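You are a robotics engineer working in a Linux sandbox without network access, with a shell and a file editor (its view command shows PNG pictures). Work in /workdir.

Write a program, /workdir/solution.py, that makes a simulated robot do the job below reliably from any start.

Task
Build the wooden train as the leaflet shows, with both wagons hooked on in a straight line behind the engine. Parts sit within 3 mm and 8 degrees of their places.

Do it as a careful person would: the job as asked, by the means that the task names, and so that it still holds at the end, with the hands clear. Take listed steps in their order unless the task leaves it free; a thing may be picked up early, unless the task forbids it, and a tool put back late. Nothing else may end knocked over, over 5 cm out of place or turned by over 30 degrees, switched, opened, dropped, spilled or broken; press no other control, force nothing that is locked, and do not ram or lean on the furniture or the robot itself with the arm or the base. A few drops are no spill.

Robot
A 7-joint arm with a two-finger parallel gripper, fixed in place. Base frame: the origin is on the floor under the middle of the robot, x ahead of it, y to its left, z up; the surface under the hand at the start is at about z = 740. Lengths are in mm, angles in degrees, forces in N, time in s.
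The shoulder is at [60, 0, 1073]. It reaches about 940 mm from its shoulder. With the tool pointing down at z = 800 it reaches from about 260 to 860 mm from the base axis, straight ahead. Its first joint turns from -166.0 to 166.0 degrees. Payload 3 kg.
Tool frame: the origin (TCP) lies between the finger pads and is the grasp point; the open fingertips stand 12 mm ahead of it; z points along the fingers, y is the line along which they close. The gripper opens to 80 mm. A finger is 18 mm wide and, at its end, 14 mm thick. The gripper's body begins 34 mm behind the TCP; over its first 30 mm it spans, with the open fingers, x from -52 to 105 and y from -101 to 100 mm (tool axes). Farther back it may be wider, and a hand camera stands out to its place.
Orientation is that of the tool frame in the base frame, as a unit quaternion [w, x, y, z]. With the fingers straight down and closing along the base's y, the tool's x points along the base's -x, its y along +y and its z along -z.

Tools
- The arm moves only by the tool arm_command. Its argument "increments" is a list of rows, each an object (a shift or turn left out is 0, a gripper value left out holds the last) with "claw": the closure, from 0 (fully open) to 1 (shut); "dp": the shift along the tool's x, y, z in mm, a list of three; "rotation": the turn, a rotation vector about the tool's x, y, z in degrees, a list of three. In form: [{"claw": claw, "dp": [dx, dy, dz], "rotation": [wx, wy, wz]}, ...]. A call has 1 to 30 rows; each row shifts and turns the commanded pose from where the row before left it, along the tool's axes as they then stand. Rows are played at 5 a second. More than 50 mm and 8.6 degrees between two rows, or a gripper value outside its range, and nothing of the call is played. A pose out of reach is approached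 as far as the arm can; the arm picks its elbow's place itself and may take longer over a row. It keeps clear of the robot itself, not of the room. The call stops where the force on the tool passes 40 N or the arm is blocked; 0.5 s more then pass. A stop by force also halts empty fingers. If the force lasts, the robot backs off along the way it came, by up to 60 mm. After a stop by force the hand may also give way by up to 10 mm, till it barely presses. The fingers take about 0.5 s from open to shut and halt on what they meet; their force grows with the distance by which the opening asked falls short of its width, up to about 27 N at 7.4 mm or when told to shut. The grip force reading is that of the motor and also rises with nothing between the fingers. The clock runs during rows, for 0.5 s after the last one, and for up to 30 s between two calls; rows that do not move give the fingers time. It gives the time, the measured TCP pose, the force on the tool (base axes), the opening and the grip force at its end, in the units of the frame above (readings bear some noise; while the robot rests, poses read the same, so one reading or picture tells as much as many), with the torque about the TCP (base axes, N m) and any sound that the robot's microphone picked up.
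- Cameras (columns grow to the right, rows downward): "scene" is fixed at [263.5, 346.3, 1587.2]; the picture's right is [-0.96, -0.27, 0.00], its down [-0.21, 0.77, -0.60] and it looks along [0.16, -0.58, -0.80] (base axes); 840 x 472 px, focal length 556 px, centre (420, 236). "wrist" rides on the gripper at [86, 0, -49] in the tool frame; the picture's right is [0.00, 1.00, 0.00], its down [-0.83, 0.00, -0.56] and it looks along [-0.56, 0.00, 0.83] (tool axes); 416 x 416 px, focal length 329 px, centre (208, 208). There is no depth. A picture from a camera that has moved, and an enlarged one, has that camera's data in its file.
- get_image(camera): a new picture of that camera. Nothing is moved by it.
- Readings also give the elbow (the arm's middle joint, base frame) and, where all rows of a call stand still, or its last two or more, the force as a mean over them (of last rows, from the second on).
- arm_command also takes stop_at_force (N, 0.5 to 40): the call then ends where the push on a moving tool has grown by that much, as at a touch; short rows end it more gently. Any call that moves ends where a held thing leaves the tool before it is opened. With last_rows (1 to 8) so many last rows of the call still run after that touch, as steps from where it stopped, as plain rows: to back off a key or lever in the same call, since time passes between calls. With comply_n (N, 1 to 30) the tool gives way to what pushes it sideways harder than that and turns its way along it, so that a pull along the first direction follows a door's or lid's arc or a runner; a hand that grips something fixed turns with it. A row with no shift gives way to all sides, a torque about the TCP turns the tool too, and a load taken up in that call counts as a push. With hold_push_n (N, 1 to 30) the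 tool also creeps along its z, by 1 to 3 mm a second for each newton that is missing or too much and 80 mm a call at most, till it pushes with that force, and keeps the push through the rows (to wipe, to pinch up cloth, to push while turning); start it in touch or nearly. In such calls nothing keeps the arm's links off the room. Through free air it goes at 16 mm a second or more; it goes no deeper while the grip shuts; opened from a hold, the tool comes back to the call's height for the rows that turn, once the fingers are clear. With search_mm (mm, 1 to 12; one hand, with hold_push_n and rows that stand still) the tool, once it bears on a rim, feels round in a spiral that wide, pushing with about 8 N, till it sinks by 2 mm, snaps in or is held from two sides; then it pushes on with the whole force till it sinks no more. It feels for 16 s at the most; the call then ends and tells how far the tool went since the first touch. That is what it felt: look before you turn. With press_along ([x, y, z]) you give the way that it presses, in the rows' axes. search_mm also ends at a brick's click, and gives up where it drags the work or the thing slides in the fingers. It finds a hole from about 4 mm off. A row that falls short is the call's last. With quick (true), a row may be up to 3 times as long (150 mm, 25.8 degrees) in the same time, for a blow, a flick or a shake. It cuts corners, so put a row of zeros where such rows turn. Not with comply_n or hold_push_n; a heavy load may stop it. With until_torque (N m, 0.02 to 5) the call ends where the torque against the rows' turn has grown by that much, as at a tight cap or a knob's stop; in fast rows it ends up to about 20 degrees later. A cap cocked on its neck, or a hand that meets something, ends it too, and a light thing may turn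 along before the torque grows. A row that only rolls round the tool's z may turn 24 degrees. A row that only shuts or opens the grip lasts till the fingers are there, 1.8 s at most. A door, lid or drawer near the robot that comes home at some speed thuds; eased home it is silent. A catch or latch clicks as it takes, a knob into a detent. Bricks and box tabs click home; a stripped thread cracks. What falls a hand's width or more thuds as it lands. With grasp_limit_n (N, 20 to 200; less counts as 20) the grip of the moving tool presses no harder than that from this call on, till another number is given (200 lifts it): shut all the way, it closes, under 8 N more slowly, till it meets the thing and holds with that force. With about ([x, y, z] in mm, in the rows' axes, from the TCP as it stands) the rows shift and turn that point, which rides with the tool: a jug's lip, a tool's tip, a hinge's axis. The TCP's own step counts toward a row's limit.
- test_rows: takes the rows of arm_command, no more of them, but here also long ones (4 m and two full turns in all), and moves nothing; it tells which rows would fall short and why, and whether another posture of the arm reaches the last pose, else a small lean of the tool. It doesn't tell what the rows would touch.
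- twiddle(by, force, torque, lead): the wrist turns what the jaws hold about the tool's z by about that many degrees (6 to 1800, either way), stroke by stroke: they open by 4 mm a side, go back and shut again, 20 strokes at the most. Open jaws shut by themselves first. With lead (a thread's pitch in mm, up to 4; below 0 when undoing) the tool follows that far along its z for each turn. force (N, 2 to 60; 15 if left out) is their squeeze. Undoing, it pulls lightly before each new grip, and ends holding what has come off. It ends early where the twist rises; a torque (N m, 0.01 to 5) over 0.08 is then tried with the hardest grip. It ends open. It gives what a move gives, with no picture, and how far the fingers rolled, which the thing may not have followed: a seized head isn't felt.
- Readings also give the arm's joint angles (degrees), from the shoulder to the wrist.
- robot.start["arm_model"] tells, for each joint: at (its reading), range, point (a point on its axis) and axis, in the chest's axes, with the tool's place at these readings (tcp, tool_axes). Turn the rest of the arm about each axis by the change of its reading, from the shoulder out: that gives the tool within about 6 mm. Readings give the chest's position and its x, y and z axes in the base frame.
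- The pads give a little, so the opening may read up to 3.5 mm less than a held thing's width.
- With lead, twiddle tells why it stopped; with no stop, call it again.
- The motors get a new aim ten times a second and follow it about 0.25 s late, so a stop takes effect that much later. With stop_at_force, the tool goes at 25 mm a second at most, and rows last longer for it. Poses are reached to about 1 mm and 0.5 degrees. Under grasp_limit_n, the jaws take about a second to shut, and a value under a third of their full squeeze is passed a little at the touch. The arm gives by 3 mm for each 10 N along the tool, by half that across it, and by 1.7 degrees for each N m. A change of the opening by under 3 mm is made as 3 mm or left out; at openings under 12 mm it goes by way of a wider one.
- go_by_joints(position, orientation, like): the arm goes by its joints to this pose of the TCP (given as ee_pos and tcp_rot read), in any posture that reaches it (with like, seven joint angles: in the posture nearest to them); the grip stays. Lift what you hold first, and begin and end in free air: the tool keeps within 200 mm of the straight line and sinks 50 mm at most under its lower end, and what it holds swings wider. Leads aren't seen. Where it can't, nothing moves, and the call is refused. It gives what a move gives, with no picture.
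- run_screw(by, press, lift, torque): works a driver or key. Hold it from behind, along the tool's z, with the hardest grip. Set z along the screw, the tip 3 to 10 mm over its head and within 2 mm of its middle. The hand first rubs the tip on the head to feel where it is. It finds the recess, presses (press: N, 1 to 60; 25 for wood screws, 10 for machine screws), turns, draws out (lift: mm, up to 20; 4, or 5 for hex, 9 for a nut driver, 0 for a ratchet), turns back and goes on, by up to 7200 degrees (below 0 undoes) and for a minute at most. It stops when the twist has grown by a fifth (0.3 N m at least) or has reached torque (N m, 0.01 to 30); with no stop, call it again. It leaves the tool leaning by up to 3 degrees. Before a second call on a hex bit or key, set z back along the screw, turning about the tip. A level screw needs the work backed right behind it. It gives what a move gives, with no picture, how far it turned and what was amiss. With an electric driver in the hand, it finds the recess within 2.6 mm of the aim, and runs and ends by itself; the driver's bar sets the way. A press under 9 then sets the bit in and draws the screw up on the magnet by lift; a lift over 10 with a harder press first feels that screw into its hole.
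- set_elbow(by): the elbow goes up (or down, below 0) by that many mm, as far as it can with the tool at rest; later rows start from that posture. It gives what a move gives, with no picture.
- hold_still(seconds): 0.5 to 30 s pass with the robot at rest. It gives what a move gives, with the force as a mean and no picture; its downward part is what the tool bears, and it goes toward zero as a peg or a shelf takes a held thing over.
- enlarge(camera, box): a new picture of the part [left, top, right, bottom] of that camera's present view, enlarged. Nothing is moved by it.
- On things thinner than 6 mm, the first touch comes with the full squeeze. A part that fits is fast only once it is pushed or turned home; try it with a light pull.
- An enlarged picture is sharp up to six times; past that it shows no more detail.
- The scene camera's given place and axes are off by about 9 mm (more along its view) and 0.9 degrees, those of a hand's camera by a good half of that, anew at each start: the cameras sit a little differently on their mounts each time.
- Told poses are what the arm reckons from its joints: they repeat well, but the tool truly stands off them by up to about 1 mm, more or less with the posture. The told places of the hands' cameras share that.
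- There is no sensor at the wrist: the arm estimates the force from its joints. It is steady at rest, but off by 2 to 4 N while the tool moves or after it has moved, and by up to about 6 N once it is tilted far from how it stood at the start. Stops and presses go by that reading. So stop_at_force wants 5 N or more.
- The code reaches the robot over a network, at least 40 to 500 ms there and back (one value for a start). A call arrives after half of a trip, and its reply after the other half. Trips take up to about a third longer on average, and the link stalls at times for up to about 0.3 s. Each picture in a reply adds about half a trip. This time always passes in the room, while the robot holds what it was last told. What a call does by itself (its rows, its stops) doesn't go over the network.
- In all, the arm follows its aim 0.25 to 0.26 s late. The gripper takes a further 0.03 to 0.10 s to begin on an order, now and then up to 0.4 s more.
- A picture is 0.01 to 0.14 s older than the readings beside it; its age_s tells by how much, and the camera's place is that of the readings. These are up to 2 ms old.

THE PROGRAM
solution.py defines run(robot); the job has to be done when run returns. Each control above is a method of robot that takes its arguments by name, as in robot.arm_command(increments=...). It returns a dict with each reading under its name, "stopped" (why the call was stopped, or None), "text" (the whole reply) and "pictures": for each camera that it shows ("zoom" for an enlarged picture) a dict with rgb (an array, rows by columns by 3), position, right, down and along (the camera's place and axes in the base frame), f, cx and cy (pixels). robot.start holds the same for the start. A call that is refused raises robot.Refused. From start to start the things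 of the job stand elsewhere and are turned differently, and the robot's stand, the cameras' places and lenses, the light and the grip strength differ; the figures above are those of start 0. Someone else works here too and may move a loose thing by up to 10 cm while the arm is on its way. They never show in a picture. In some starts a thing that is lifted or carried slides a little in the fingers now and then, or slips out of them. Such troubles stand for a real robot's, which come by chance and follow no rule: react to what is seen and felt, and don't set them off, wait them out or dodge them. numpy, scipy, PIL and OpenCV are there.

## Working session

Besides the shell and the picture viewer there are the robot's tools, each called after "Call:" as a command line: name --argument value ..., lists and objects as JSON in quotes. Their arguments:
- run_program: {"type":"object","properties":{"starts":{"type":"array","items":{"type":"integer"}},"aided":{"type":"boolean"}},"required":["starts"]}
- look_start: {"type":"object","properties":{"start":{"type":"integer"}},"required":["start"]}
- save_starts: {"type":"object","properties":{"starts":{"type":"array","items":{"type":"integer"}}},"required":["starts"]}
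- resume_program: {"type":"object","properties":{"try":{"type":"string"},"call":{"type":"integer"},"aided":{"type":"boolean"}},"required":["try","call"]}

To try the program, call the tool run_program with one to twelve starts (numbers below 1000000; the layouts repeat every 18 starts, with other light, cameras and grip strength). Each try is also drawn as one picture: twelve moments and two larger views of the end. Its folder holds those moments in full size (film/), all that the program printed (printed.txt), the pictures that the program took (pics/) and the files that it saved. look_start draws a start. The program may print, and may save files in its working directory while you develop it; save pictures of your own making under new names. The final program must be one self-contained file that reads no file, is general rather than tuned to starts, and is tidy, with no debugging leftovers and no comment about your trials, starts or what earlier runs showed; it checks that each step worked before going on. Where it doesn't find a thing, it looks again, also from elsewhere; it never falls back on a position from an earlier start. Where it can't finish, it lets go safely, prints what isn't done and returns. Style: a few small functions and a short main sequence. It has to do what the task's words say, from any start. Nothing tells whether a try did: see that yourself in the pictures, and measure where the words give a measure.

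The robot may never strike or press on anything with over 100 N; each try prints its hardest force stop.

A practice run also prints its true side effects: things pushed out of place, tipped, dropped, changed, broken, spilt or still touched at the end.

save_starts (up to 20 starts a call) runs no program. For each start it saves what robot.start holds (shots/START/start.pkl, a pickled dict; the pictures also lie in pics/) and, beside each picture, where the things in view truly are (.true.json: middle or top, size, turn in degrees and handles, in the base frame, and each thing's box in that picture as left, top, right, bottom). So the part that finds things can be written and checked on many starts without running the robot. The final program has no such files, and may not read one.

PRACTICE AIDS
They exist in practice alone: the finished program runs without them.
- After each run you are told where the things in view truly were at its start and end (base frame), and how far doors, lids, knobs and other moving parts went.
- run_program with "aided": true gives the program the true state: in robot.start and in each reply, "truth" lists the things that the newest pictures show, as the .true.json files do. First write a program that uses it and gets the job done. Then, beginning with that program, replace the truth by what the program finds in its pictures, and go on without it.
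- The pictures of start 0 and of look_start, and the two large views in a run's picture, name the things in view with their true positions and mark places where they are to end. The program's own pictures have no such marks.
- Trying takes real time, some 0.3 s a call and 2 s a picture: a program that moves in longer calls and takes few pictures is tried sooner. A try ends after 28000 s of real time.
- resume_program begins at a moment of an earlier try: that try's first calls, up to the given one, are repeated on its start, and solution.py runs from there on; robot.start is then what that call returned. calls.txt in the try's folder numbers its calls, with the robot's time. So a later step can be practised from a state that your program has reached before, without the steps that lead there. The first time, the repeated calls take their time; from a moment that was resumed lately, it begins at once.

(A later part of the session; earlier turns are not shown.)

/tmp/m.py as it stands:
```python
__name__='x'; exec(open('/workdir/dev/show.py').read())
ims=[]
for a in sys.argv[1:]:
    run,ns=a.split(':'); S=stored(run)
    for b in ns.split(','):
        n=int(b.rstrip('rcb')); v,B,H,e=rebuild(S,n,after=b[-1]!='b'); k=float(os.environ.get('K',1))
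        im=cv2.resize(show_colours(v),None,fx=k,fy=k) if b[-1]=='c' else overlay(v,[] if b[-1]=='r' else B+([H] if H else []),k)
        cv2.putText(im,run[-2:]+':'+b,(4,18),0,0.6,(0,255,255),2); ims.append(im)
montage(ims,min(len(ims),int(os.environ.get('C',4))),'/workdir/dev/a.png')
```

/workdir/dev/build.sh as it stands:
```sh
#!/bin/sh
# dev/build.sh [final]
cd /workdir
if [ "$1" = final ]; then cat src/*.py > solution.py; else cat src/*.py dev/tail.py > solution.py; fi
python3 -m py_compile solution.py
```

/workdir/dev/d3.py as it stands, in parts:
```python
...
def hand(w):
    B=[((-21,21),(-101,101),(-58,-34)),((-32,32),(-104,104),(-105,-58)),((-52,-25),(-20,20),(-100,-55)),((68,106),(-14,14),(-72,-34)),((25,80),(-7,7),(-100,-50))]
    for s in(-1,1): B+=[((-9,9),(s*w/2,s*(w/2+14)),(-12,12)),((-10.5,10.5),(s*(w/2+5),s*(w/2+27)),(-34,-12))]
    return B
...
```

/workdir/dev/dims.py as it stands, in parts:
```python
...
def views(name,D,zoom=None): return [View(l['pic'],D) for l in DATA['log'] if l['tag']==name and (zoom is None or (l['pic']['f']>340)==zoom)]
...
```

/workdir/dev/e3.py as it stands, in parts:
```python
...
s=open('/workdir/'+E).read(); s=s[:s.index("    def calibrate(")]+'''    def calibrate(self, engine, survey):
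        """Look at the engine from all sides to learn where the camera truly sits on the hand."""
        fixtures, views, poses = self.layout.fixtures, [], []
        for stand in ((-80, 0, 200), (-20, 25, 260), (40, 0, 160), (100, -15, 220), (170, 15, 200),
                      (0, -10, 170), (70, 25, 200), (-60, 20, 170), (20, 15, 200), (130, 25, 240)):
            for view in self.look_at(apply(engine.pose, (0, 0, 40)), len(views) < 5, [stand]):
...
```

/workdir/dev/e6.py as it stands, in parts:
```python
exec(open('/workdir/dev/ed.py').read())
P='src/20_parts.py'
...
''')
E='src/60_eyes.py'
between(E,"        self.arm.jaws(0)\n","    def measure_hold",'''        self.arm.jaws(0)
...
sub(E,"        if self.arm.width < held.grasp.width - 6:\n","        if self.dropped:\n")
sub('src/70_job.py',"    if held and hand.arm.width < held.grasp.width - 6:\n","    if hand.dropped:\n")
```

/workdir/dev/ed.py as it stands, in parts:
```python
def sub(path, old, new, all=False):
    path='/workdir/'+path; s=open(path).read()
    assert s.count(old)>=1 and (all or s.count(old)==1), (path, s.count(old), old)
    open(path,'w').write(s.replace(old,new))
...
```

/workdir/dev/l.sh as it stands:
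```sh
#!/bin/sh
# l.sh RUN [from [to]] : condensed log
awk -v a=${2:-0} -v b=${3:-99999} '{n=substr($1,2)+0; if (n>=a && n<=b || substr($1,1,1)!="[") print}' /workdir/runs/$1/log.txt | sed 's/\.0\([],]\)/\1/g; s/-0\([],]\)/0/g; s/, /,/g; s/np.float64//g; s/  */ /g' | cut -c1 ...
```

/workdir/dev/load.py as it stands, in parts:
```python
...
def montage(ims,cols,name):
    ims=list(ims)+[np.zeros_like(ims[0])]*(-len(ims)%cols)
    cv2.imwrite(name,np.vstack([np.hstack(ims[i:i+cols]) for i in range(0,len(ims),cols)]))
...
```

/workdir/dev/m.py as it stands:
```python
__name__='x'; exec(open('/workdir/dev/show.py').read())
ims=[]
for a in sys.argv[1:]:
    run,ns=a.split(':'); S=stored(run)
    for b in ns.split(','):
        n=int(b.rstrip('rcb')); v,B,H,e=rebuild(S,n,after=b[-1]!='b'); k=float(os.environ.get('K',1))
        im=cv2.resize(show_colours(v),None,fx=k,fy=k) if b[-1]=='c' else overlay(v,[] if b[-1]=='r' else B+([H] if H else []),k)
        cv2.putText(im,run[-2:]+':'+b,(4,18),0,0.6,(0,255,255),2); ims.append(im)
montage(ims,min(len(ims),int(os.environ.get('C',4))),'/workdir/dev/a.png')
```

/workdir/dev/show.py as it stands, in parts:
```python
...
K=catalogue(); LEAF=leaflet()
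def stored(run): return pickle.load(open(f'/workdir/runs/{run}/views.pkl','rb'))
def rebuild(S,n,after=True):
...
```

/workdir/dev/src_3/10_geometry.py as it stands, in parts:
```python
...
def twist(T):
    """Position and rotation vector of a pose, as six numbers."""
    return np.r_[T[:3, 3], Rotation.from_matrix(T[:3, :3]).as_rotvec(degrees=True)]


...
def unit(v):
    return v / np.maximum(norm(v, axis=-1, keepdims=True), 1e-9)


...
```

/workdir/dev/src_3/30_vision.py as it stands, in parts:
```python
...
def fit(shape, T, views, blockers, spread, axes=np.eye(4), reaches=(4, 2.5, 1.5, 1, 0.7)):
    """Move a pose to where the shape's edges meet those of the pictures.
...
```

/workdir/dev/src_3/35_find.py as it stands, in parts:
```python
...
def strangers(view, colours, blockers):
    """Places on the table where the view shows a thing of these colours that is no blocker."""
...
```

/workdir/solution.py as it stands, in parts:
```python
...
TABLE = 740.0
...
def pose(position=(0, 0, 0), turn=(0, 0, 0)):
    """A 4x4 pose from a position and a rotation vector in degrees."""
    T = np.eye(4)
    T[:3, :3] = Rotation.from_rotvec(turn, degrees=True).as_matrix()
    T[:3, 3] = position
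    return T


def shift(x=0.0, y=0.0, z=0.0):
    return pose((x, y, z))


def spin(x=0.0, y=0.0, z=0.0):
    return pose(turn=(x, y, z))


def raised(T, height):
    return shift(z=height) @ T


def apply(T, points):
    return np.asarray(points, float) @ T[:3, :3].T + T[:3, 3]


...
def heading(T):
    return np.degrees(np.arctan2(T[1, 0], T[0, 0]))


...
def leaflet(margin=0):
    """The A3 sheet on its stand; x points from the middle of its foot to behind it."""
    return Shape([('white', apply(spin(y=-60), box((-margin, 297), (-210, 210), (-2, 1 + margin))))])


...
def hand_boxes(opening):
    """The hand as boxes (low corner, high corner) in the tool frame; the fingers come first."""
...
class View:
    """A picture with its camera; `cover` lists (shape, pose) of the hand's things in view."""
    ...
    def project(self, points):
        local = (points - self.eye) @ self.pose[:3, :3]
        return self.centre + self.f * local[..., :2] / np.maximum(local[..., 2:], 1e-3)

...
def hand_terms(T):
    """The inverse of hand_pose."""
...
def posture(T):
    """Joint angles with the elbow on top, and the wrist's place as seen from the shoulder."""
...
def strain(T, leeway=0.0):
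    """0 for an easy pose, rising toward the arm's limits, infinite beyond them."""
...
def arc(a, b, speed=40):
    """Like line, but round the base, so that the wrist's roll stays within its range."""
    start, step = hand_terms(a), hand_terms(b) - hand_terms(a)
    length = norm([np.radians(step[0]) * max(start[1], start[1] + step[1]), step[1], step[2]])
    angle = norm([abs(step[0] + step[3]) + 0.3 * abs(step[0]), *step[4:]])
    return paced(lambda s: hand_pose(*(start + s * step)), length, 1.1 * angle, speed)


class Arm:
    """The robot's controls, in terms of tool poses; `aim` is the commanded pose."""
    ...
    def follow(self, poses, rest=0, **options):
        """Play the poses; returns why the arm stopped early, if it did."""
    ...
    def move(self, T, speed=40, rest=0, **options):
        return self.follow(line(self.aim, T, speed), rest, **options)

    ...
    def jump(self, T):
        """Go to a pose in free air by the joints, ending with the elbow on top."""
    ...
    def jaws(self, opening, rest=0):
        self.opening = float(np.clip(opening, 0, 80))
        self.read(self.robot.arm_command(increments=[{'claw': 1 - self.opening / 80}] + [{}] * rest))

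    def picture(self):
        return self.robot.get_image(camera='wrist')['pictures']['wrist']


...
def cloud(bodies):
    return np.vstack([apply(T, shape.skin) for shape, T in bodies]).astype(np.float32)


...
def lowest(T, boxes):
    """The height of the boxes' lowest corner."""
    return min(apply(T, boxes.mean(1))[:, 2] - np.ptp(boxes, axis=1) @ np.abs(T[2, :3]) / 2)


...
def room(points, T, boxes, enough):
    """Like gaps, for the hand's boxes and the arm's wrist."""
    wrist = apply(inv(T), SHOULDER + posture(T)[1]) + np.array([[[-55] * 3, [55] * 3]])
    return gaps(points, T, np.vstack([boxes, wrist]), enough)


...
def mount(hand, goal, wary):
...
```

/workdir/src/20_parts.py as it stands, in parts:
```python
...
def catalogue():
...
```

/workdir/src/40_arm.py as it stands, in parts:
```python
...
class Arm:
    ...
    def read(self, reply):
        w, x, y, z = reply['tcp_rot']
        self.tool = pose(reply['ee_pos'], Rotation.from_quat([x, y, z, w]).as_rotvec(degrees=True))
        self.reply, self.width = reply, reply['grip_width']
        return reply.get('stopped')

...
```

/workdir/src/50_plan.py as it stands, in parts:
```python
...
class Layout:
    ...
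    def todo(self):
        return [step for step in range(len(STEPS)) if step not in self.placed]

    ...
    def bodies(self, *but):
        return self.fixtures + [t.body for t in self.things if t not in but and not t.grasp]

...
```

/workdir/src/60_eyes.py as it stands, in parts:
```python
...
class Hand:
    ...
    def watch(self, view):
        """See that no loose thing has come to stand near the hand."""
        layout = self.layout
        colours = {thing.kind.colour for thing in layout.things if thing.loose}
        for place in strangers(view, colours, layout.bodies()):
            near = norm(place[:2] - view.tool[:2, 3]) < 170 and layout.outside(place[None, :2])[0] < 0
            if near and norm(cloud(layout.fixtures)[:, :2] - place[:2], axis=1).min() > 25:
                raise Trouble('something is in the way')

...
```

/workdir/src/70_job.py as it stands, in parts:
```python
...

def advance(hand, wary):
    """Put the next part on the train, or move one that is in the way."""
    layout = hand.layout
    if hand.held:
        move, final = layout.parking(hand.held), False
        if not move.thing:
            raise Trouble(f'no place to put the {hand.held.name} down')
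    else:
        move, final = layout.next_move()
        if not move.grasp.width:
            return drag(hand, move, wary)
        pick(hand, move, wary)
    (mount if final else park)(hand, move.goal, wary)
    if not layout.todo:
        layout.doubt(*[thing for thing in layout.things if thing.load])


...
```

```bash
cd /workdir && W=200 dev/l.sh 059_start58 0 120 | grep -v "  find\| find " | head -70
```

```text
[25 t38] travel [-14,504,896,-83,0,0 err [0.9,0.6,-0.5,0.2,0 -0.2] j [-27.8,9.2,13.7,136.2,-3.9,35.1,85.7]
[27 t42] travel [-17,523,956,-19,-24,8] err [0,0.1,-0.3,-0.2,0,-0.2] j [-38.6,18.2,20.2,110.8,1.8,75.7,17.8]
[29 t48] travel [-17,505,863,40,0,0] err [-0.3,-0.5,-0.4,-0.1,-0.1,0] j [-39,14.4,21,136.3,-9.8,30.6,-33.3]
[32 t54] travel [-24,525,899,108,-5,14] err [-0.4,0.1,-0.2,0,0.1,0.1] j [-28,13.6,0.4,127.9,19.5,45.7,-125.3]
[34 t59] travel [-17,503,899,170,15,-3] err [-0.4,0 -0.5,-0.2,0,0.2] j [-21.4,5.8,3.6,146.5,-12.4,13.1,-159.2]
[36 t66] travel [-17,483,868,0 10,0 err [0.2,-0.2,-0.9,0,-0.2,0.1] j [-8.7,8.3,-7.5,147.6,3.7,14,-2.6]
[37 t66] reconcile 0.42
[37 t66] calibrated 5 [7.37,-6.12,2.64,-0.42,-0.18,0.15]
[37 t66] surveyed [('engine',546,-143),('goods wagon',585,-580),('milk wagon',484,-576),('plank',332,99),('boiler',407,-57),('orange block',480,-246),('teal block',630,-349),('spare plank',590,27),('c
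[37 t66] MOVE 0 boiler seat cost 10 grip [0,0,26] 44 from [-9,352,766,-82,0,0 to [-14,501,796,-74,0 0]
[38 t79] jaws 57 57.0 0.1
[39 t83] travel [-9,352,859,-82,0,0 err [-0.5,-0.7,-1,-0.2,-0.1,0.1] j [-3.6,-6.2,-6.3,165.3,-2.1,20.6,83.8]
[40 t83] locate boiler v[19] [0 -0.4,-0.3,0 0.1,-0.9] sup/ov [(0.97,0.98)] sh 1.00
[41 t86] close [0,0.4,55.3,0 -0.1,0.9] err [-0.2,-0.5,-0.3,-0.1,0.1,0.2]
[42 t86] locate boiler v[19,20] [0.1,0 -0.2,0 0.2,0.1] sup/ov [(0.99,0.98)] sh 1.00
[43 t89] descend 38.0 fix [0.2,0,0.2,0 -0.2,-0.1] err [-0.6,-0.4,-0.9,-0.1,0.2,0.4] F [0.3,-1.6,1.6]
[44 t91] jaws 0 42.9 24.1
[45 t93] move [-0.1,0,-45,0,0,0 err [-0.6,-0.5,-0.9,-0.1,0.2,-0.1] F [0,-0.3,-1.7] 
[46 t93] hold v21 [0 0.1,0.3,0.1,0,0.1] sup 0.99/0.99 n 1 sh 0.54 w 42.9
[47 t96] travel [-18,512,888,-70,0,0] err [-1,-0.5,-0.4,0.2,-0.1,-0.2] j [-6.1,11.2,-11.8,135,4.3,34.2,66.9]
[48 t96] hold v22 [0,0.2,0.3,0.1,0.1,0 sup 0.94/0.94 n 1 sh 0.54 w 42.9
[48 t96] locate engine v[22] [0,0.1,0 0 0,-0.1] sup/ov [(0.79,0.93),(0.73,0.91)] sh 0.75
[48 t96] strangers [[561,-79,750],[587,-143,750]]
[48 t96] TROUBLE something is in the way v22 [0.33,0.35] [0.65,0.68]
[49 t101] travel [-18,470,991,0 -15,0] err [0.6,-0.4,-0.7,-0.3,0.2,0.1] j [-5.8,0.8,-12.6,127.5,0.4,67,-0.2]
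[50 t101] hold v23 [0.2,0 0.6,0 0.1,0.2] sup 0.99/0.99 n 1 sh 0.54 w 42.9
[51 t105] travel [-20,505,994,72,-6,-19] err [0.9,-0.1,-0.9,0 0 0.2] j [-4.4,2.5,-10.4,126.7,-20.6,60.7,-54.7]
[52 t105] hold v24 [0.3,0.1,0.6,0,0.1,0.1] sup 0.95/0.95 n 1 sh 0.54 w 42.9
[53 t111] travel [-16,505,994,-72,-6,19] err [-1,-0.7,-0.7,0.1,0.3,-0.3] j [-7.8,2.8,-14.4,126.4,21.9,61.4,53.3]
[54 t111] hold v25 [0.1,0.1,0.4,0.2,0,0.1] sup 0.99/0.99 n 1 sh 0.54 w 42.9
[54 t111] parking boiler 7 [393.1,-51.5,740,0,0,171.2]
[55 t118] travel [-9,338,827,0,0 0] err [1,-0.4,-0.3,0.1,0.1,-0.2] j [3.7,-0.2,-12.6,166.9,0.4,13.7,-0.7]
[56 t118] hold v26 [0.1,0.1,0.5,0,0.2,0.1] sup 0.99/0.99 n 1 sh 0.54 w 42.9
[57 t119] close [-0.2,-0.1,40.1,0.1,0.1,0 err [0.6,-0.8,-0.6,-0.1,0,0]
[58 t119] hold v27 [0.2,0,0.4,0.1,0 0.2] sup 0.99/0.99 n 1 sh 0.54 w 42.9
[59 t122] descend 23 TOUCH 3.0 fix [0 -0.1,-0.1,0 -0.2,0.1] err [0.3,-0.4,-2.9,0,0.2,-0.1] F [-0.7,0.1,1.6]
[60 t122] hold v28 [0.1,0 0.4,0 0.4,0.1] sup 0.99/0.99 n 1 sh 0.54 w 42.9
[60 t122] lowered True boiler [0.3,0.5,-0.4,-0.1,0.2,0]
[61 t124] jaws 57 57.0 0.1
[62 t126] move [0.2,0.2,-80,0 0 0] err [0.8,-1.2,0.1,0.1,0.1,-0.1] F [-1.3,-1.1,-1.3] 
[63 t126] locate boiler v[29] [-0.3,-0.1,0.2,0.1,-0.1,-0.1] sup/ov [(0.97,0.99)] sh 1.00
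[63 t126] MOVE 0 boiler seat cost 13 grip [0,0,26] 44 from [-9,337,766,0,0,0] to [-14,501,796,-74,0 0
[64 t128] jaws 57 57.0 0.1
[66 t130] travel [-9,337,859,0,0,0] err [-0.1,0 0,-0.1,0.2,-0.1] j [-6.8,-7.9,-2.3,167.4,-0.8,20.7,0.4]
[67 t130] locate boiler v[30] [0 0.1,-0.3,0 0.1,0] sup/ov [(0.97,0.99)] sh 1.00
[68 t133] close [0,-0.1,55.3,0 -0.1,0 err [0 0,0.3,0,0.3,-0.1]
[69 t133] locate boiler v[30,31] [0.1,-0.1,0.1,0 0.1,0] sup/ov [(0.98,0.98)] sh 1.00
[70 t136] descend 38.0 fix [0.2,0.1,-0.1,0 -0.1,0 err [-0.4,-0.3,-0.2,0.1,0 0 F [0.1,-0.6,1]
[71 t138] jaws 0 42.9 24.0
[72 t140] move [-0.1,0,-45,0,0 0] err [0.4,-0.1,0.5,0.1,0 0 F [-1.4,-1.3,-2.4] 
[73 t140] hold v32 [-0.1,0 0.3,0,0.4,0.2] sup 1.00/1.00 n 1 sh 0.52 w 42.9
[74 t145] travel [-18,511,887,-71,0 0] err [0.1,0.1,0.6,-0.2,0.1,-0.1] j [-15,11.1,-3,135.1,1.7,33.9,69.1]
[75 t145] hold v33 [-0.2,0,0.2,0,0.2,0.1] sup 0.99/0.99 n 1 sh 0.52 w 42.9
[75 t145] locate engine v[33] [-0.1,-0.1,0.1,0 0 0] sup/ov [(0.78,0.93),(0.73,0.91)] sh 0.73
[75 t145] strangers [[564,-78,750],[588,-143,750]]
[75 t145] TROUBLE something is in the way v33 [0.31,0.33] [0.64,0.66]
[76 t150] travel [-18,470,991,0 -15,0] err [0.3,0.2,0.1,-0.1,-0.1,0.3] j [-14.3,0.6,-3.8,127.8,0.1,66.4,0.1]
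[77 t150] hold v34 [0 -0.1,0.3,0.1,0.3,0.4] sup 0.99/0.99 n 1 sh 0.52 w 42.9
[78 t154] travel [-20,505,994,72,-6,-19] err [0.1,-0.6,0.3,0.1,0,0.2] j [-12.5,2.7,-2,126.6,-21,60.7,-54.3]
[79 t154] hold v35 [0.1,-0.1,0.3,0.1,0.2,0.3] sup 0.98/0.98 n 1 sh 0.52 w 42.9
[80 t160] travel [-16,505,994,-72,-6,19] err [-0.5,0.3,-0.3,0.1,-0.2,-0.1] j [-14.9,2.7,-6.7,126.5,21.1,60.9,54.3]
[81 t160] hold v36 [-0.2,0,0.1,0.1,0.2,0.2] sup 0.99/0.99 n 1 sh 0.52 w 42.9
[81 t160] parking boiler 7 [393.1,-51.5,740,0,0,171.2]
[82 t166] travel [-9,337,826,0 0 0 err [0,-0.6,0.4,-0.1,0 0.1] j [-7.5,0.2,-1.3,167,0.5,13,-0.2]
[83 t166] hold v37 [-0.1,-0.1,0.4,0 0.4,0.3] sup 1.00/1.00 n 1 sh 0.52 w 42.9
[84 t168] close [-0.2,-0.1,40.2,0.1,0.2,0.1] err [0.2,-0.3,0 -0.2,-0.2,0]
[85 t168] hold v38 [0 -0.1,0.3,0,0.2,0.3] sup 0.99/0.99 n 1 sh 0.52 w 42.9
[86 t171] descend 23 TOUCH 3.0 fix [-0.1,0 0 0 -0.1,0] err [-0.3,-0.6,-3.1,-0.2,-0.1,0] F [-0.8,-1.1,1.1]
[87 t171] hold v39 [-0.1,-0.1,0.4,0 0.6,0.2] sup 1.00/1.00 n 1 sh 0.52 w 42.9
[87 t171] lowered True boiler [-0.6,0.2,0.1,-0.2,0.5,-0.2]
```

View /workdir/runs/059_start61/film.png

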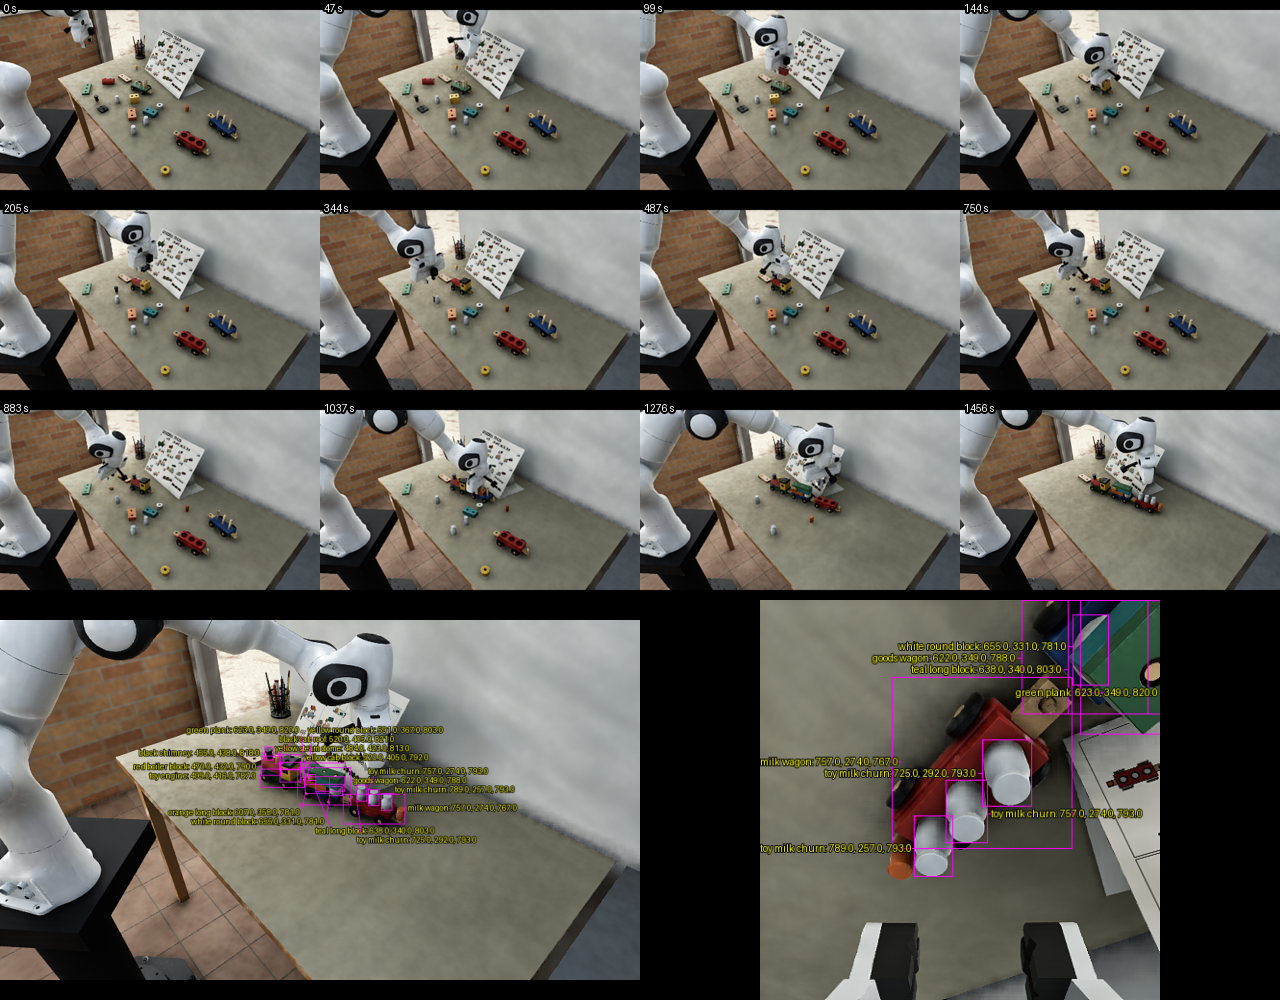

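```bash
cd /workdir && K=1.3 C=3 python3 dev/m.py 059_start58:22,22r,22c
```

```text
(no output)
```

View /workdir/dev/a.png

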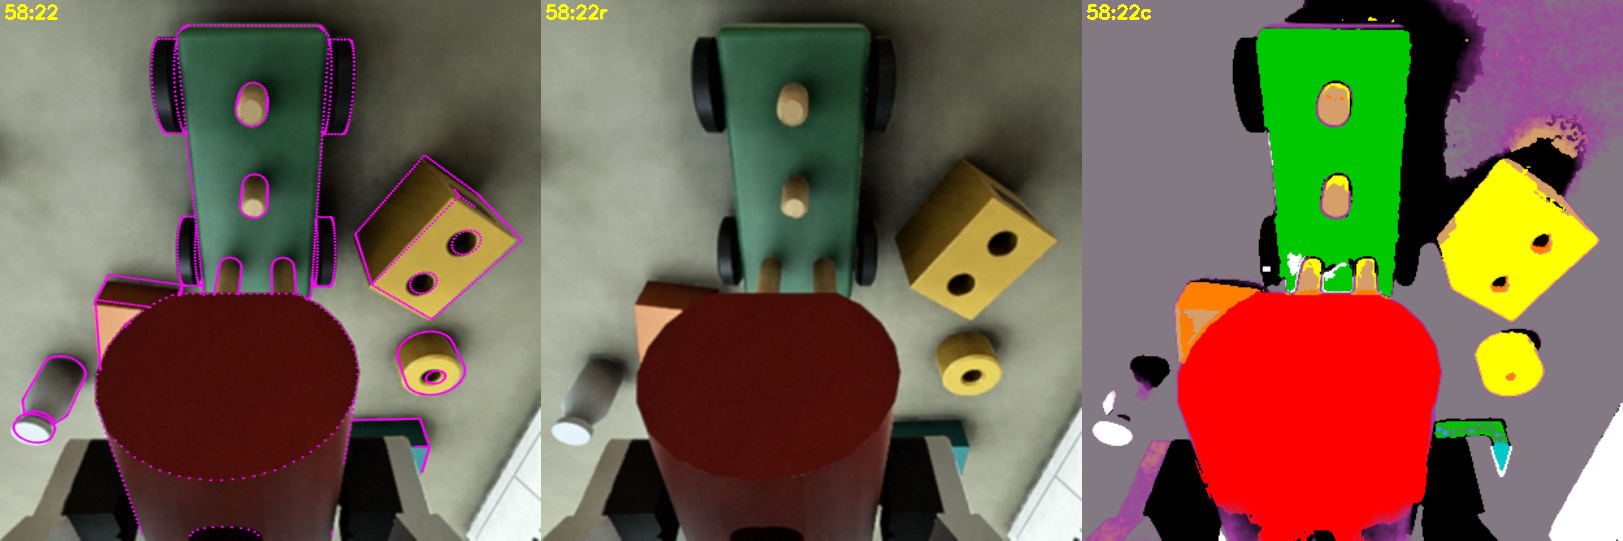

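```bash
cd /workdir && python3 - <<'E'
exec(open('/workdir/dev/ed.py').read())
sub('src/60_eyes.py','''        """See that no loose thing has come to stand near the hand."""
        layout = self.layout
        colours = {thing.kind.colour for thing in layout.things if thing.loose}
        for place in strangers(view, colours, layout.bodies()):''','''        """See that no loose thing has come to stand near the hand. Black may be a shadow."""
        layout = self.layout
        colours = {thing.kind.colour for thing in layout.things if thing.loose} - {'black'}
        for place in strangers(view, colours, layout.bodies()) if colours else ():''')
sub('src/70_job.py','''                advance(hand, wary)
                wary = True
''','''                step = layout.todo[0]
                advance(hand, wary)
                wary = wary or step in layout.placed
''')
E
cat > dev/s.sh <<'E'
#!/bin/sh
# s.sh RUN... : events only
for r in "$@"; do echo "== $r"; W=${W:-150} /workdir/dev/l.sh $r | grep -E "TROUBLE|ASTRAY|FINAL|SOUND|STOPPED|PARK|DRAG|LOST|lowered False|CRASH|Error|SLID" | grep -v "STOPPED arm_command the push\|grew by"; done
E
chmod +x dev/s.sh; dev/build.sh; dev/s.sh 059_start59 059_start60 059_start61
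```

```text
== 059_start59
[149 t261] MOVE 5 white ring PARK cost 0 grip [0,0,16] 34 from [-14,516,756,90,0 0] to [13,609,756,90,0,0]
[167 t293] MOVE 5 churn PARK cost 0 grip [0,0,27] 26 from [-29,530,767,-32,0,0 to [-49,603,767,-30,0,0
[206 t354] MOVE 6 orange block PARK cost 28 grip [0,0,25] 40 from [-21,608,765,6,-24,-3] to [25,390,765,0,-24,0]
[439 t722] FINAL [[1.3,-0.7,0.5,-0.3,-0.1,-0.1],[1.1,-0.5,0.9,0.4,-0.2,0.1]]
== 059_start60
[68 t128] hold v30 [0 0,0,0,0 0] SLID [0.9,0,0.8,0 0 0] sup 0.98/0.63 n 28 sh 0.40 w 49.9
[145 t277] ASTRAY chimney [1.3,-2.6,6.6,-20.4,-19.6,-0.1]
[172 t330] MOVE 5 yellow ring PARK cost 0 grip [0,0,16] 34 from [56,687,756,31,0,0] to [41,540,756,45,0,0]
[191 t367] MOVE 5 churn PARK cost 0 grip [0,0,27] 26 from [51,674,767,-51,0,0 to [50,403,767,-45,0,0
[229 t432] MOVE 6 orange block PARK cost 38 grip [0,0,16] 72 from [67,760,756,179,0 0] to [29,638,756,90,0,0]
[275 t521] LOST white ring
[275 t521] TROUBLE the white ring is not where it was v105 [0] [0]
[482 t904] FINAL [[1.2,1.1,0.9,0.2,0,-0.2],[1.2,-0.1,0.7,0.1,-0.3,-0.1]]
== 059_start61
[71 t144] hold v31 [0,0 0 0 0,0 SLID [-1.3,-0.3,0.1,0.2,0.8,-0.3] sup 1.00/0.68 n 28 sh 0.41 w 50.1
[74 t149] MOVE 2 chimney PARK cost 5 grip [0,0,37] 24 from [55,352,777,-56,0,0 to [53,479,777,-60,0,0
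[129 t244] SOUND heard: thud
[140 t270] ASTRAY chimney False
[154 t313] MOVE 3 chimney PARK cost 99 grip [0,0,20] 24 from [46,429,765,94,0,0] to [58,466,765,-60,0 0
[173 t381] MOVE 3 chimney PARK cost 96 grip [-3,0,19] 24 from [59,468,766,44,-43,-42] to [61,466,758,88,1,23]
[194 t424] MOVE 3 chimney PARK cost 49 grip [-5,0,42] 24 from [63,466,757,86,-4,-47] to [58,467,782,106,-10,35]
[203 t439] hold v79 [0,0 0,0,0,0] SLID [-0.5,0.3,-0.9,0.7,-0.5,-0.1] sup 0.86/0.68 n 28 sh 0.84 w 22.5
[260 t555] SOUND heard: thud
[271 t584] ASTRAY chimney False
[271 t584] ASTRAY dome False
[316 t693] MOVE 3 chimney PARK cost 152 grip [-6,3,25] 47.60068933435615 from [71,847,756,159,19,-7] to [59,487,756,-12,-20,4]
[337 t743] MOVE 3 chimney PARK cost 42 grip [-4,0,41] 24 from [57,485,756,95,-2,20] to [62,486,781,60,-32,-54]
[383 t830] MOVE 4 dome PARK cost 62 grip [-4,0,29] 22 from [84,467,755,40,0,0] to [58,485,755,-87,0,0
[402 t871] MOVE 4 dome PARK cost 54 grip [-6,0,31] 22 from [58,485,757,94,-2,24] to [62,485,771,75,-17,-61]
[565 t1187] MOVE 11 lamp PARK cost 0 grip [0,0,25] 19 from [19,742,765,132,0 0] to [14,640,765,135,0 0]
[594 t1239] hold v225 [0,0 0,0,0,0 SLID [1.4,0.3,-0.6,0.2,-0.1,-0.2] sup 0.74/0.64 n 28 sh 0.46 w 51.9
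[710 t1456] FINAL [[0.2,1.6,0.5,0 0 -0.3],[0.4,0.6,0.3,0 -0.3,0.2]]
```

```bash
cd /workdir && python3 - <<'E'
import pickle,collections
c=collections.Counter()
for r in ['057_start1','057_start16','057_start8','057_start9','058_start1','058_start16','058_start8','058_start9']:
    S=pickle.load(open(f'runs/{r}/views.pkl','rb'))
    for e in S:
        for t in e['truth'] or []:
            if t['name'] in('black chimney','yellow steam dome') and 810<t['centre'][2]<820: c[t['name'],t['tilt']]+=1; last=t
print(last); print(sorted(c.items()))
E
ls runs/059_start61 runs/059_start61/film | head -40
```

```text
{'name': 'yellow steam dome', 'centre': [671.0, -19.0, 813.0], 'size': [22.0, 22.0, 34.0], 'yaw': -68.0, 'tilt': 8, 'foot_top_z': [794.0, 832.0]}
[(('black chimney', 0), 14), (('black chimney', 1), 11), (('black chimney', 2), 1), (('black chimney', 3), 25), (('black chimney', 5), 7), (('black chimney', 8), 657), (('black chimney', 83), 43), (('black chimney', 84), 4), (('black chimney', 86), 1), (('yellow steam dome', 0), 42), (('yellow steam dome', 1), 15), (('yellow steam dome', 2), 6), (('yellow steam dome', 3), 4), (('yellow steam dome', 4), 271), (('yellow steam dome', 5), 27), (('yellow steam dome', 6), 19), (('yellow steam dome', 7), 21), (('yellow steam dome', 8), 933), (('yellow steam dome', 62), 1), (('yellow steam dome', 82), 1), (('yellow steam dome', 90), 4), (('yellow steam dome', 91), 1), (('yellow steam dome', 92), 2), (('yellow steam dome', 151), 1)]
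runs/059_start61:
calls.txt
film
film.png
log.txt
pics
printed.txt
solution.py
views.pkl

runs/059_start61/film:
00_0s.png
01_47s.png
02_99s.png
03_144s.png
04_205s.png
05_344s.png
06_487s.png
07_750s.png
08_883s.png
09_1037s.png
10_1276s.png
11_1456s.png
```

```bash
cd /workdir && W=160 dev/l.sh 059_start59 140 150 | cut -c1-150 | head -20; grep calibrated runs/059_start59/log.txt; cat > dev/lean_tail.py <<'E'

import pickle as _pk
def run(robot):
    S=_pk.load(open('/workdir/runs/059_start59/views.pkl','rb')); e=[e for e in S if e['done']==5][-1]
    arm=Arm(robot); arm.jump(raised(arm.tool,30)); mount=e['mount']; E=next(T for n,T,l in e['things'] if n=='engine'); out=[]
    p=apply(E,(-20,0,82))
    for yaw,lean,d in ((0,25,150),(0,0,150),(0,-25,150),(25,10,150),(-25,10,150)):
        T=pose(p,(0,0,heading(E)+yaw))@spin(y=180)@spin(y=lean)@shift(*-apply(mount,(0,0,d)))
        if lowest(T,hand_boxes(arm.width))<TABLE+108: T=raised(T,TABLE+108-lowest(T,hand_boxes(arm.width)))
        print(hand_terms(T).round(),strain(T))
        if np.isinf(strain(T)): continue
        arm.follow(arc(arm.aim,T),rest=2); pic=arm.picture(); u,v=View(pic,e['D']).project(p)
        z=robot.enlarge(camera='wrist',box=[int(u-60),int(v-75),int(u+60),int(v+45)])
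        out.append((pic,z['pictures']['zoom'],z.get('truth')))
    _pk.dump((out,E,e['D']),open('lean.pkl','wb'))
E
cat src/*.py dev/lean_tail.py > solution.py
```

```text
[140 t241] jaws 35 35.0 0.1
[141 t243] move [-0.2,0.3,-69,0 0,0] err [-0.5,0.3,0.6,-0.2,-0.1,0.2] F [-1.7,-1.2,-0.1] 
[142 t243] locate engine v[57] [0.1,0 0.1,0,-0.2,0.2] sup/ov [(0.7,0.89),(0.43,0.77)] sh 0.93
[144 t249] travel [0,414,915,6,0,0] err [-0.2,0 -0.3,0 0.3,-0.1] j [-1.5,-6.6,1.7,153,0.2,33.9,-6.3]
[146 t256] travel [1,476,915,185,0 0 err [0.5,-0.2,0.2,-0.1,-0.2,0.2] j [2.7,2.8,-1.8,141.4,0,36,-185]
[148 t261] travel [-3,428,915,59,0,0] err [0.1,-0.3,-0.2,0.1,-0.1,0.1] j [-0.6,-4.5,-2.4,150.6,-0.2,33.8,-58.9]
[149 t261] locate engine v[58,59,60] [-0.1,0,-0.1,0.2,-0.2,0] sup/ov [(0.73,0.86),(0.42,0.75)] sh 1.00
[149 t261] inspected 60 boiler 0.90,cab 0.80,roof 0.87,chimne 0.69,dome 0.83
[149 t261] parking white ring 0 [654.1,132.4,740,0,0,102.6]
[149 t261] MOVE 5 white ring PARK cost 0 grip [0,0,16] 34 from [-14,516,756,90,0 0] to [13,609,756,90,0,0]
[150 t271] jaws 47 46.9 0.0
[38 t62] calibrated 5 [-0.28, 1.64, -6.34, -0.5, -0.62, 0.63]
```

Call:
resume_program --try "059_start59" --call 149

```text
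start 59: the program ran to its end; ended at 277 s after 13 calls; force stops 0; side effects: none; picture: runs/060_start59/film.png
truly, at the start (base frame, mm): toy engine middle [506.0, -8.0, 787.0], turned -84.0 degrees; red boiler block middle [363.0, 131.0, 760.0], turned 16.0 degrees; black chimney middle [384.0, 255.0, 762.0], turned -74.0 degrees; yellow steam dome middle [642.0, -18.0, 757.0], turned 1.0 degrees; yellow cab block middle [324.0, -83.0, 762.0], turned 178.0 degrees; black cab roof middle [499.0, 319.0, 748.0], turned 103.0 degrees; goods wagon middle [624.0, -454.0, 788.0], turned -89.0 degrees; orange long block middle [628.0, -214.0, 751.0], turned 166.0 degrees; white round block middle [560.0, -123.0, 751.0], turned -90.0 degrees; teal long block middle [340.0, -160.0, 751.0], turned -13.0 degrees; yellow round block middle [619.0, 43.0, 751.0], turned -123.0 degrees; green plank middle [355.0, 15.0, 746.0], turned -155.0 degrees; milk wagon middle [334.0, -455.0, 767.0], turned -64.0 degrees; toy milk churn middle [369.0, -310.0, 763.0], turned -27.0 degrees; toy milk churn middle [247.0, -86.0, 763.0], turned 173.0 degrees; toy milk churn middle [522.0, -258.0, 763.0], turned -103.0 degrees
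truly, at the end (base frame, mm): toy engine middle [506.0, -10.0, 787.0], turned -84.0 degrees; red boiler block middle [503.0, 24.0, 790.0], turned -83.0 degrees; black chimney middle [499.0, 40.0, 818.0], turned -112.0 degrees; yellow steam dome middle [504.0, 7.0, 813.0], turned 126.0 degrees; yellow cab block middle [509.0, -32.0, 792.0], turned 96.0 degrees; black cab roof middle [509.0, -33.0, 821.0], turned 96.0 degrees; goods wagon middle [624.0, -454.0, 788.0], turned -89.0 degrees; orange long block middle [628.0, -214.0, 751.0], turned 166.0 degrees; white round block middle [560.0, -123.0, 751.0], turned -90.0 degrees; teal long block middle [340.0, -160.0, 751.0], turned -13.0 degrees; yellow round block middle [619.0, 43.0, 751.0], turned -123.0 degrees; green plank middle [355.0, 15.0, 746.0], turned -155.0 degrees; milk wagon middle [334.0, -455.0, 767.0], turned -64.0 degrees; toy milk churn middle [369.0, -310.0, 763.0], turned -27.0 degrees; toy milk churn middle [247.0, -86.0, 763.0], turned 173.0 degrees; toy milk churn middle [522.0, -258.0, 763.0], turned -103.0 degrees
[ -1. 447. 889. -83.  -3.  25.] 0
[  3. 444. 897. -87.   0.  -0.] 2.3256358619589266
[  7. 443. 891. -91.  -0. -25.] inf
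[  1. 451. 895. -60.  -5.   9.] 0
[   1.  438.  895. -110.    3.    9.] 3.28029909222995
```

```bash
cd /workdir && dev/build.sh && cat > dev/t_lean.py <<'E'
exec(open('/workdir/dev/load.py').read())
out,E,D=pickle.load(open('runs/060_start59/lean.pkl','rb')); K=catalogue(); ims=[]
for pic,z,tr in out:
    print(z['rgb'].shape,z['f'],z['cx'],z['cy'])
    v=View(z,D); B=[]
    bl=[(K['engine'].shape,E),(K['boiler'].shape,E@shift(-19.5,0,30)),(K['cab'].shape,E@shift(37,0,30)),(K['roof'].shape,E@shift(37,0,74))]
    for n,x in (('chimney',-36.5),('dome',-2.5)):
        best=max((fit(K[n].shape,E@shift(x,0,63)@spin(x=l)@shift(z=-7),[v],bl+B,(1,1,0.5,5,2,0.1),E,(2,1.5,1,0.7,0.5,0.3,0.3,0.3)) for l in (7,-7)),key=lambda r:r[1])
        print(n,twist(inv(E@shift(x,0,56))@best[0]).round(2),round(best[1],2)); B.append((K[n].shape,best[0]))
    ims.append(cv2.resize(z['rgb'],(640,640)))
montage(ims,2,'dev/a.png')
E
python3 dev/t_lean.py
```

```text
(416, 416, 3) 1139.2 197.6 287.7
chimney [-1.76 -2.33  0.84  2.9   1.56 -0.09] 0.73
dome [-1.15  1.73  0.35  6.05  0.36 -0.02] 1.0
(416, 416, 3) 1139.2 201.1 287.7
chimney [-0.31  1.27  0.85  7.74 -0.68  0.04] 0.79
dome [-0.92  1.52  0.38  5.62  0.61 -0.04] 1.0
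(416, 416, 3) 1139.2 197.6 287.7
chimney [-0.56  0.89  1.71  8.02 -0.44  0.03] 0.86
dome [-1.09  1.24  0.34  5.45  0.59 -0.04] 1.0
(416, 416, 3) 1139.2 197.6 287.7
chimney [-0.7   1.45  0.88  7.51 -0.25  0.02] 0.85
dome [-1.42  1.78  0.32  5.94  0.82 -0.05] 1.0
```

View /workdir/dev/a.png

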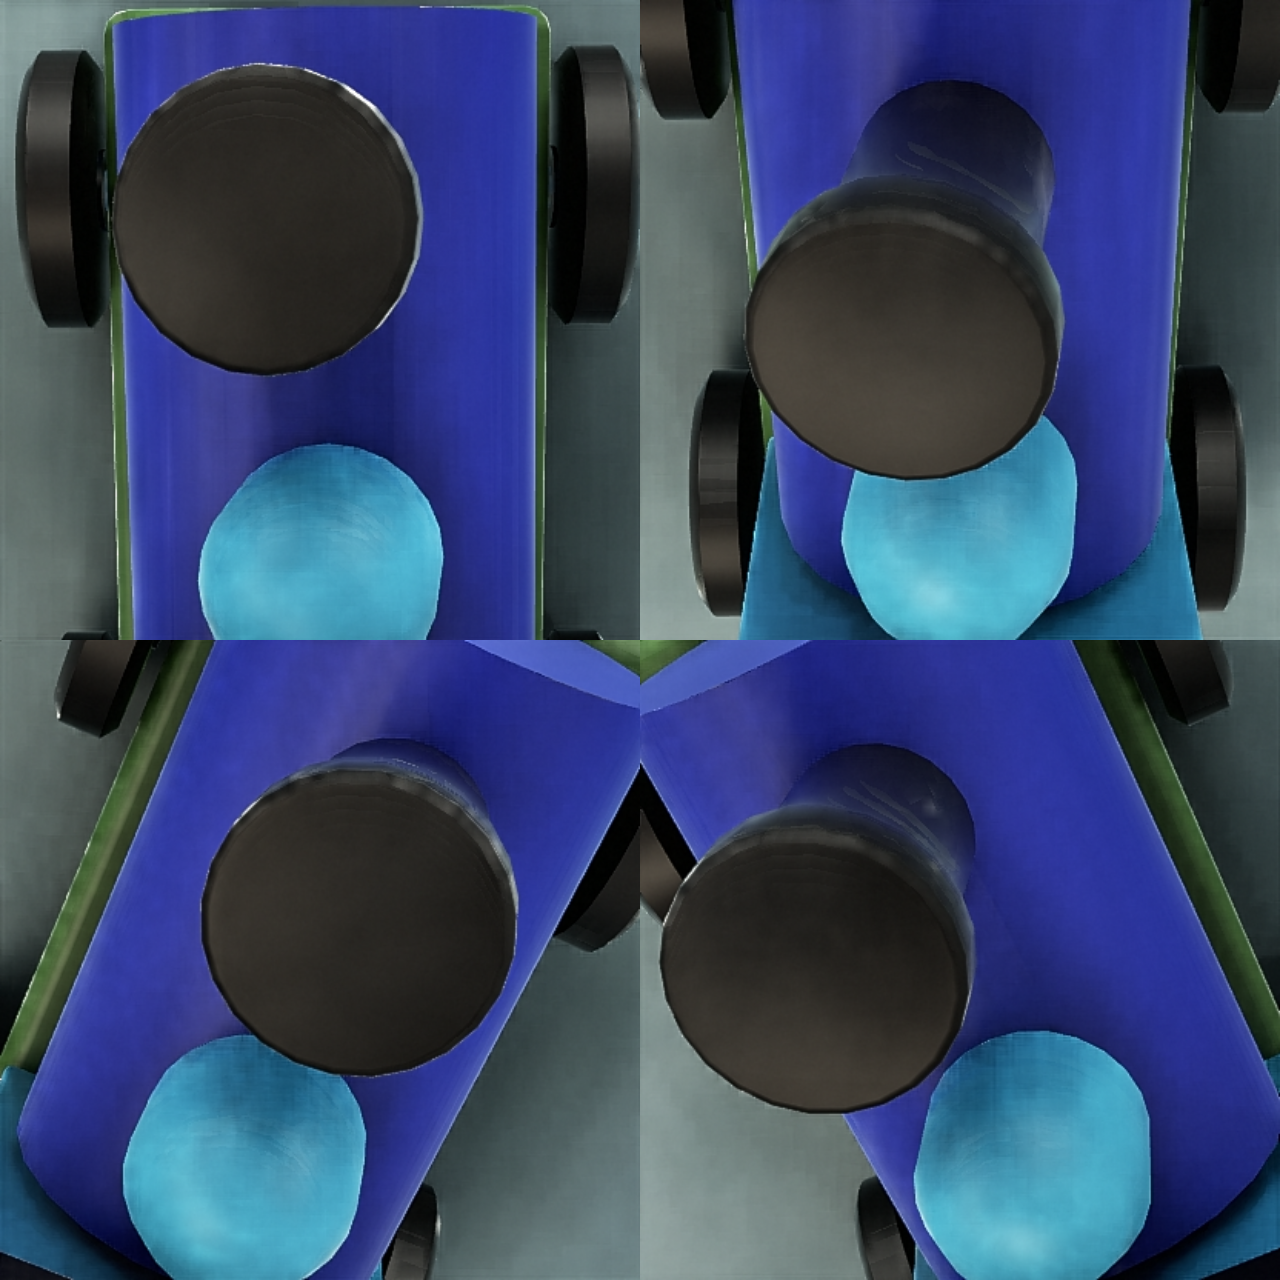

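```bash
cd /workdir && cat > dev/t_lean2.py <<'E'
__name__='x'; exec(open('/workdir/dev/show.py').read())
res={}
for r in sys.argv[1:]:
    S=stored(r); rows=[]
    for i,e in enumerate(S[:-3]):
        tr=next((t for t in e['truth'] or [] if t['name']=='black chimney'),None)
        E=next(((T,l) for n,T,l in e['things'] if n=='engine'),None)
        if not tr or not E or tr['tilt']!=8 or 'chimney' not in [p for p,s in E[1]] or e['held']: continue
        v,B,H,_=rebuild(S,i+1,False); T0=E[0]@shift(-36.5,0,56)
        B=[b for b in B if b[0] is not K['chimney'].shape]
        d=inv(E[0])[:3,:3]@unit(T0[:3,3]-v.eye)
        if norm(T0[:3,3]-v.eye)>260: continue
        fs=[fit(K['chimney'].shape,T0@pose((0,0,7),(l,0,0))@shift(z=-7),[v],B,(1,1,0.3,10,0.1,0.1),E[0],(2.5,2,1.5,1,0.7,0.7,0.5,0.5)) for l in (7.5,-7.5)]
        T,s,sh=max(fs,key=lambda f:f[1])
        if s>0.8 and sh>0.8: rows.append((twist(inv(T0)@T)[3],*d,s))
    rows=np.array(rows)
    if len(rows):
        for name,m in (('L',rows[:,0]>3),('R',rows[:,0]<-3)):
            if m.any(): print(r,name,m.sum(),np.percentile(rows[m,0],[25,50,75]).round(2))
E
timeout 550 python3 dev/t_lean2.py 057_start1 057_start16 057_start8 057_start9 058_start1 058_start16 058_start8 058_start9
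```

```text
057_start1 L 1 [6.59 6.59 6.59]
057_start1 R 1 [-7.6 -7.6 -7.6]
057_start8 L 5 [6.91 7.63 7.64]
057_start8 R 4 [-8.06 -8.01 -7.89]
058_start1 L 4 [7.67 8.24 8.36]
058_start1 R 1 [-8.67 -8.67 -8.67]
058_start16 R 5 [-8.51 -8.06 -8.04]
058_start8 L 1 [10.1 10.1 10.1]
```

```bash
cd /workdir && cat > dev/lean_tail.py <<'E'

import pickle as _pk
def run(robot):
    S=_pk.load(open('/workdir/runs/059_start59/views.pkl','rb')); e=[e for e in S if e['done']==5][-1]
    e=[x for x in S if x['call']<=149][-1]; K=catalogue()
    pts=cloud([(K[n].shape,T) for n,T,l in e['things']]+[(K[p].shape,T@s) for n,T,l in e['things'] for p,s in l]+[(leaflet(5),e['fix'][1])])
    arm=Arm(robot); arm.jump(raised(arm.tool,30)); arm.jaws(0); mount=e['mount']; E=next(T for n,T,l in e['things'] if n=='engine'); out=[]
    p=apply(E,(-36.5,0,84))
    def stand(lean,d): return pose(p,(0,0,heading(E)))@spin(y=180)@spin(y=lean)@shift(*-apply(mount@e['D'],(0,0,d)))
    def go(T):
        x,y,z,w=Rotation.from_matrix(T[:3,:3]).as_quat().tolist()
        arm.read(robot.go_by_joints(position=T[:3,3].tolist(),orientation=[w,x,y,z],like=posture(T)[0].tolist())); arm.aim=T
    def shoot():
        for lean,d in ((-15,175),(-32,175)):
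            T=stand(lean,d); r=room(pts,T,hand_boxes(0),30); print(hand_terms(T).round(),r.min().round(),lowest(T,hand_boxes(0)).round())
            if r.min()<12: continue
            try: go(raised(T,70))
            except robot.Refused as x: print(x); continue
            arm.move(T,20,rest=2); pic=arm.picture(); u,v=View(pic,e['D']).project(p)
            z=robot.enlarge(camera='wrist',box=[int(u-40),int(v-40),int(u+40),int(v+40)])
            out.append((pic,z['pictures']['zoom'],[t for t in z.get('truth') if 'chim' in t['name']])); arm.move(raised(T,70),20,rest=1)
    shoot()
    for side in (-1,1):
        T=E@pose((-36.5,side*32,107),(0,0,90))@spin(y=180); go(raised(T,60)); arm.move(T,15,rest=1)
        arm.move(shift(*(E[:3,1]*-side*13.5))@T,2,rest=2); arm.move(T,5); arm.move(raised(T,60),20); shoot()
    _pk.dump((out,E,e['D']),open('lean.pkl','wb')); print([o[2] for o in out])
E
cat src/*.py dev/lean_tail.py > solution.py
```

```text
(no output)
```

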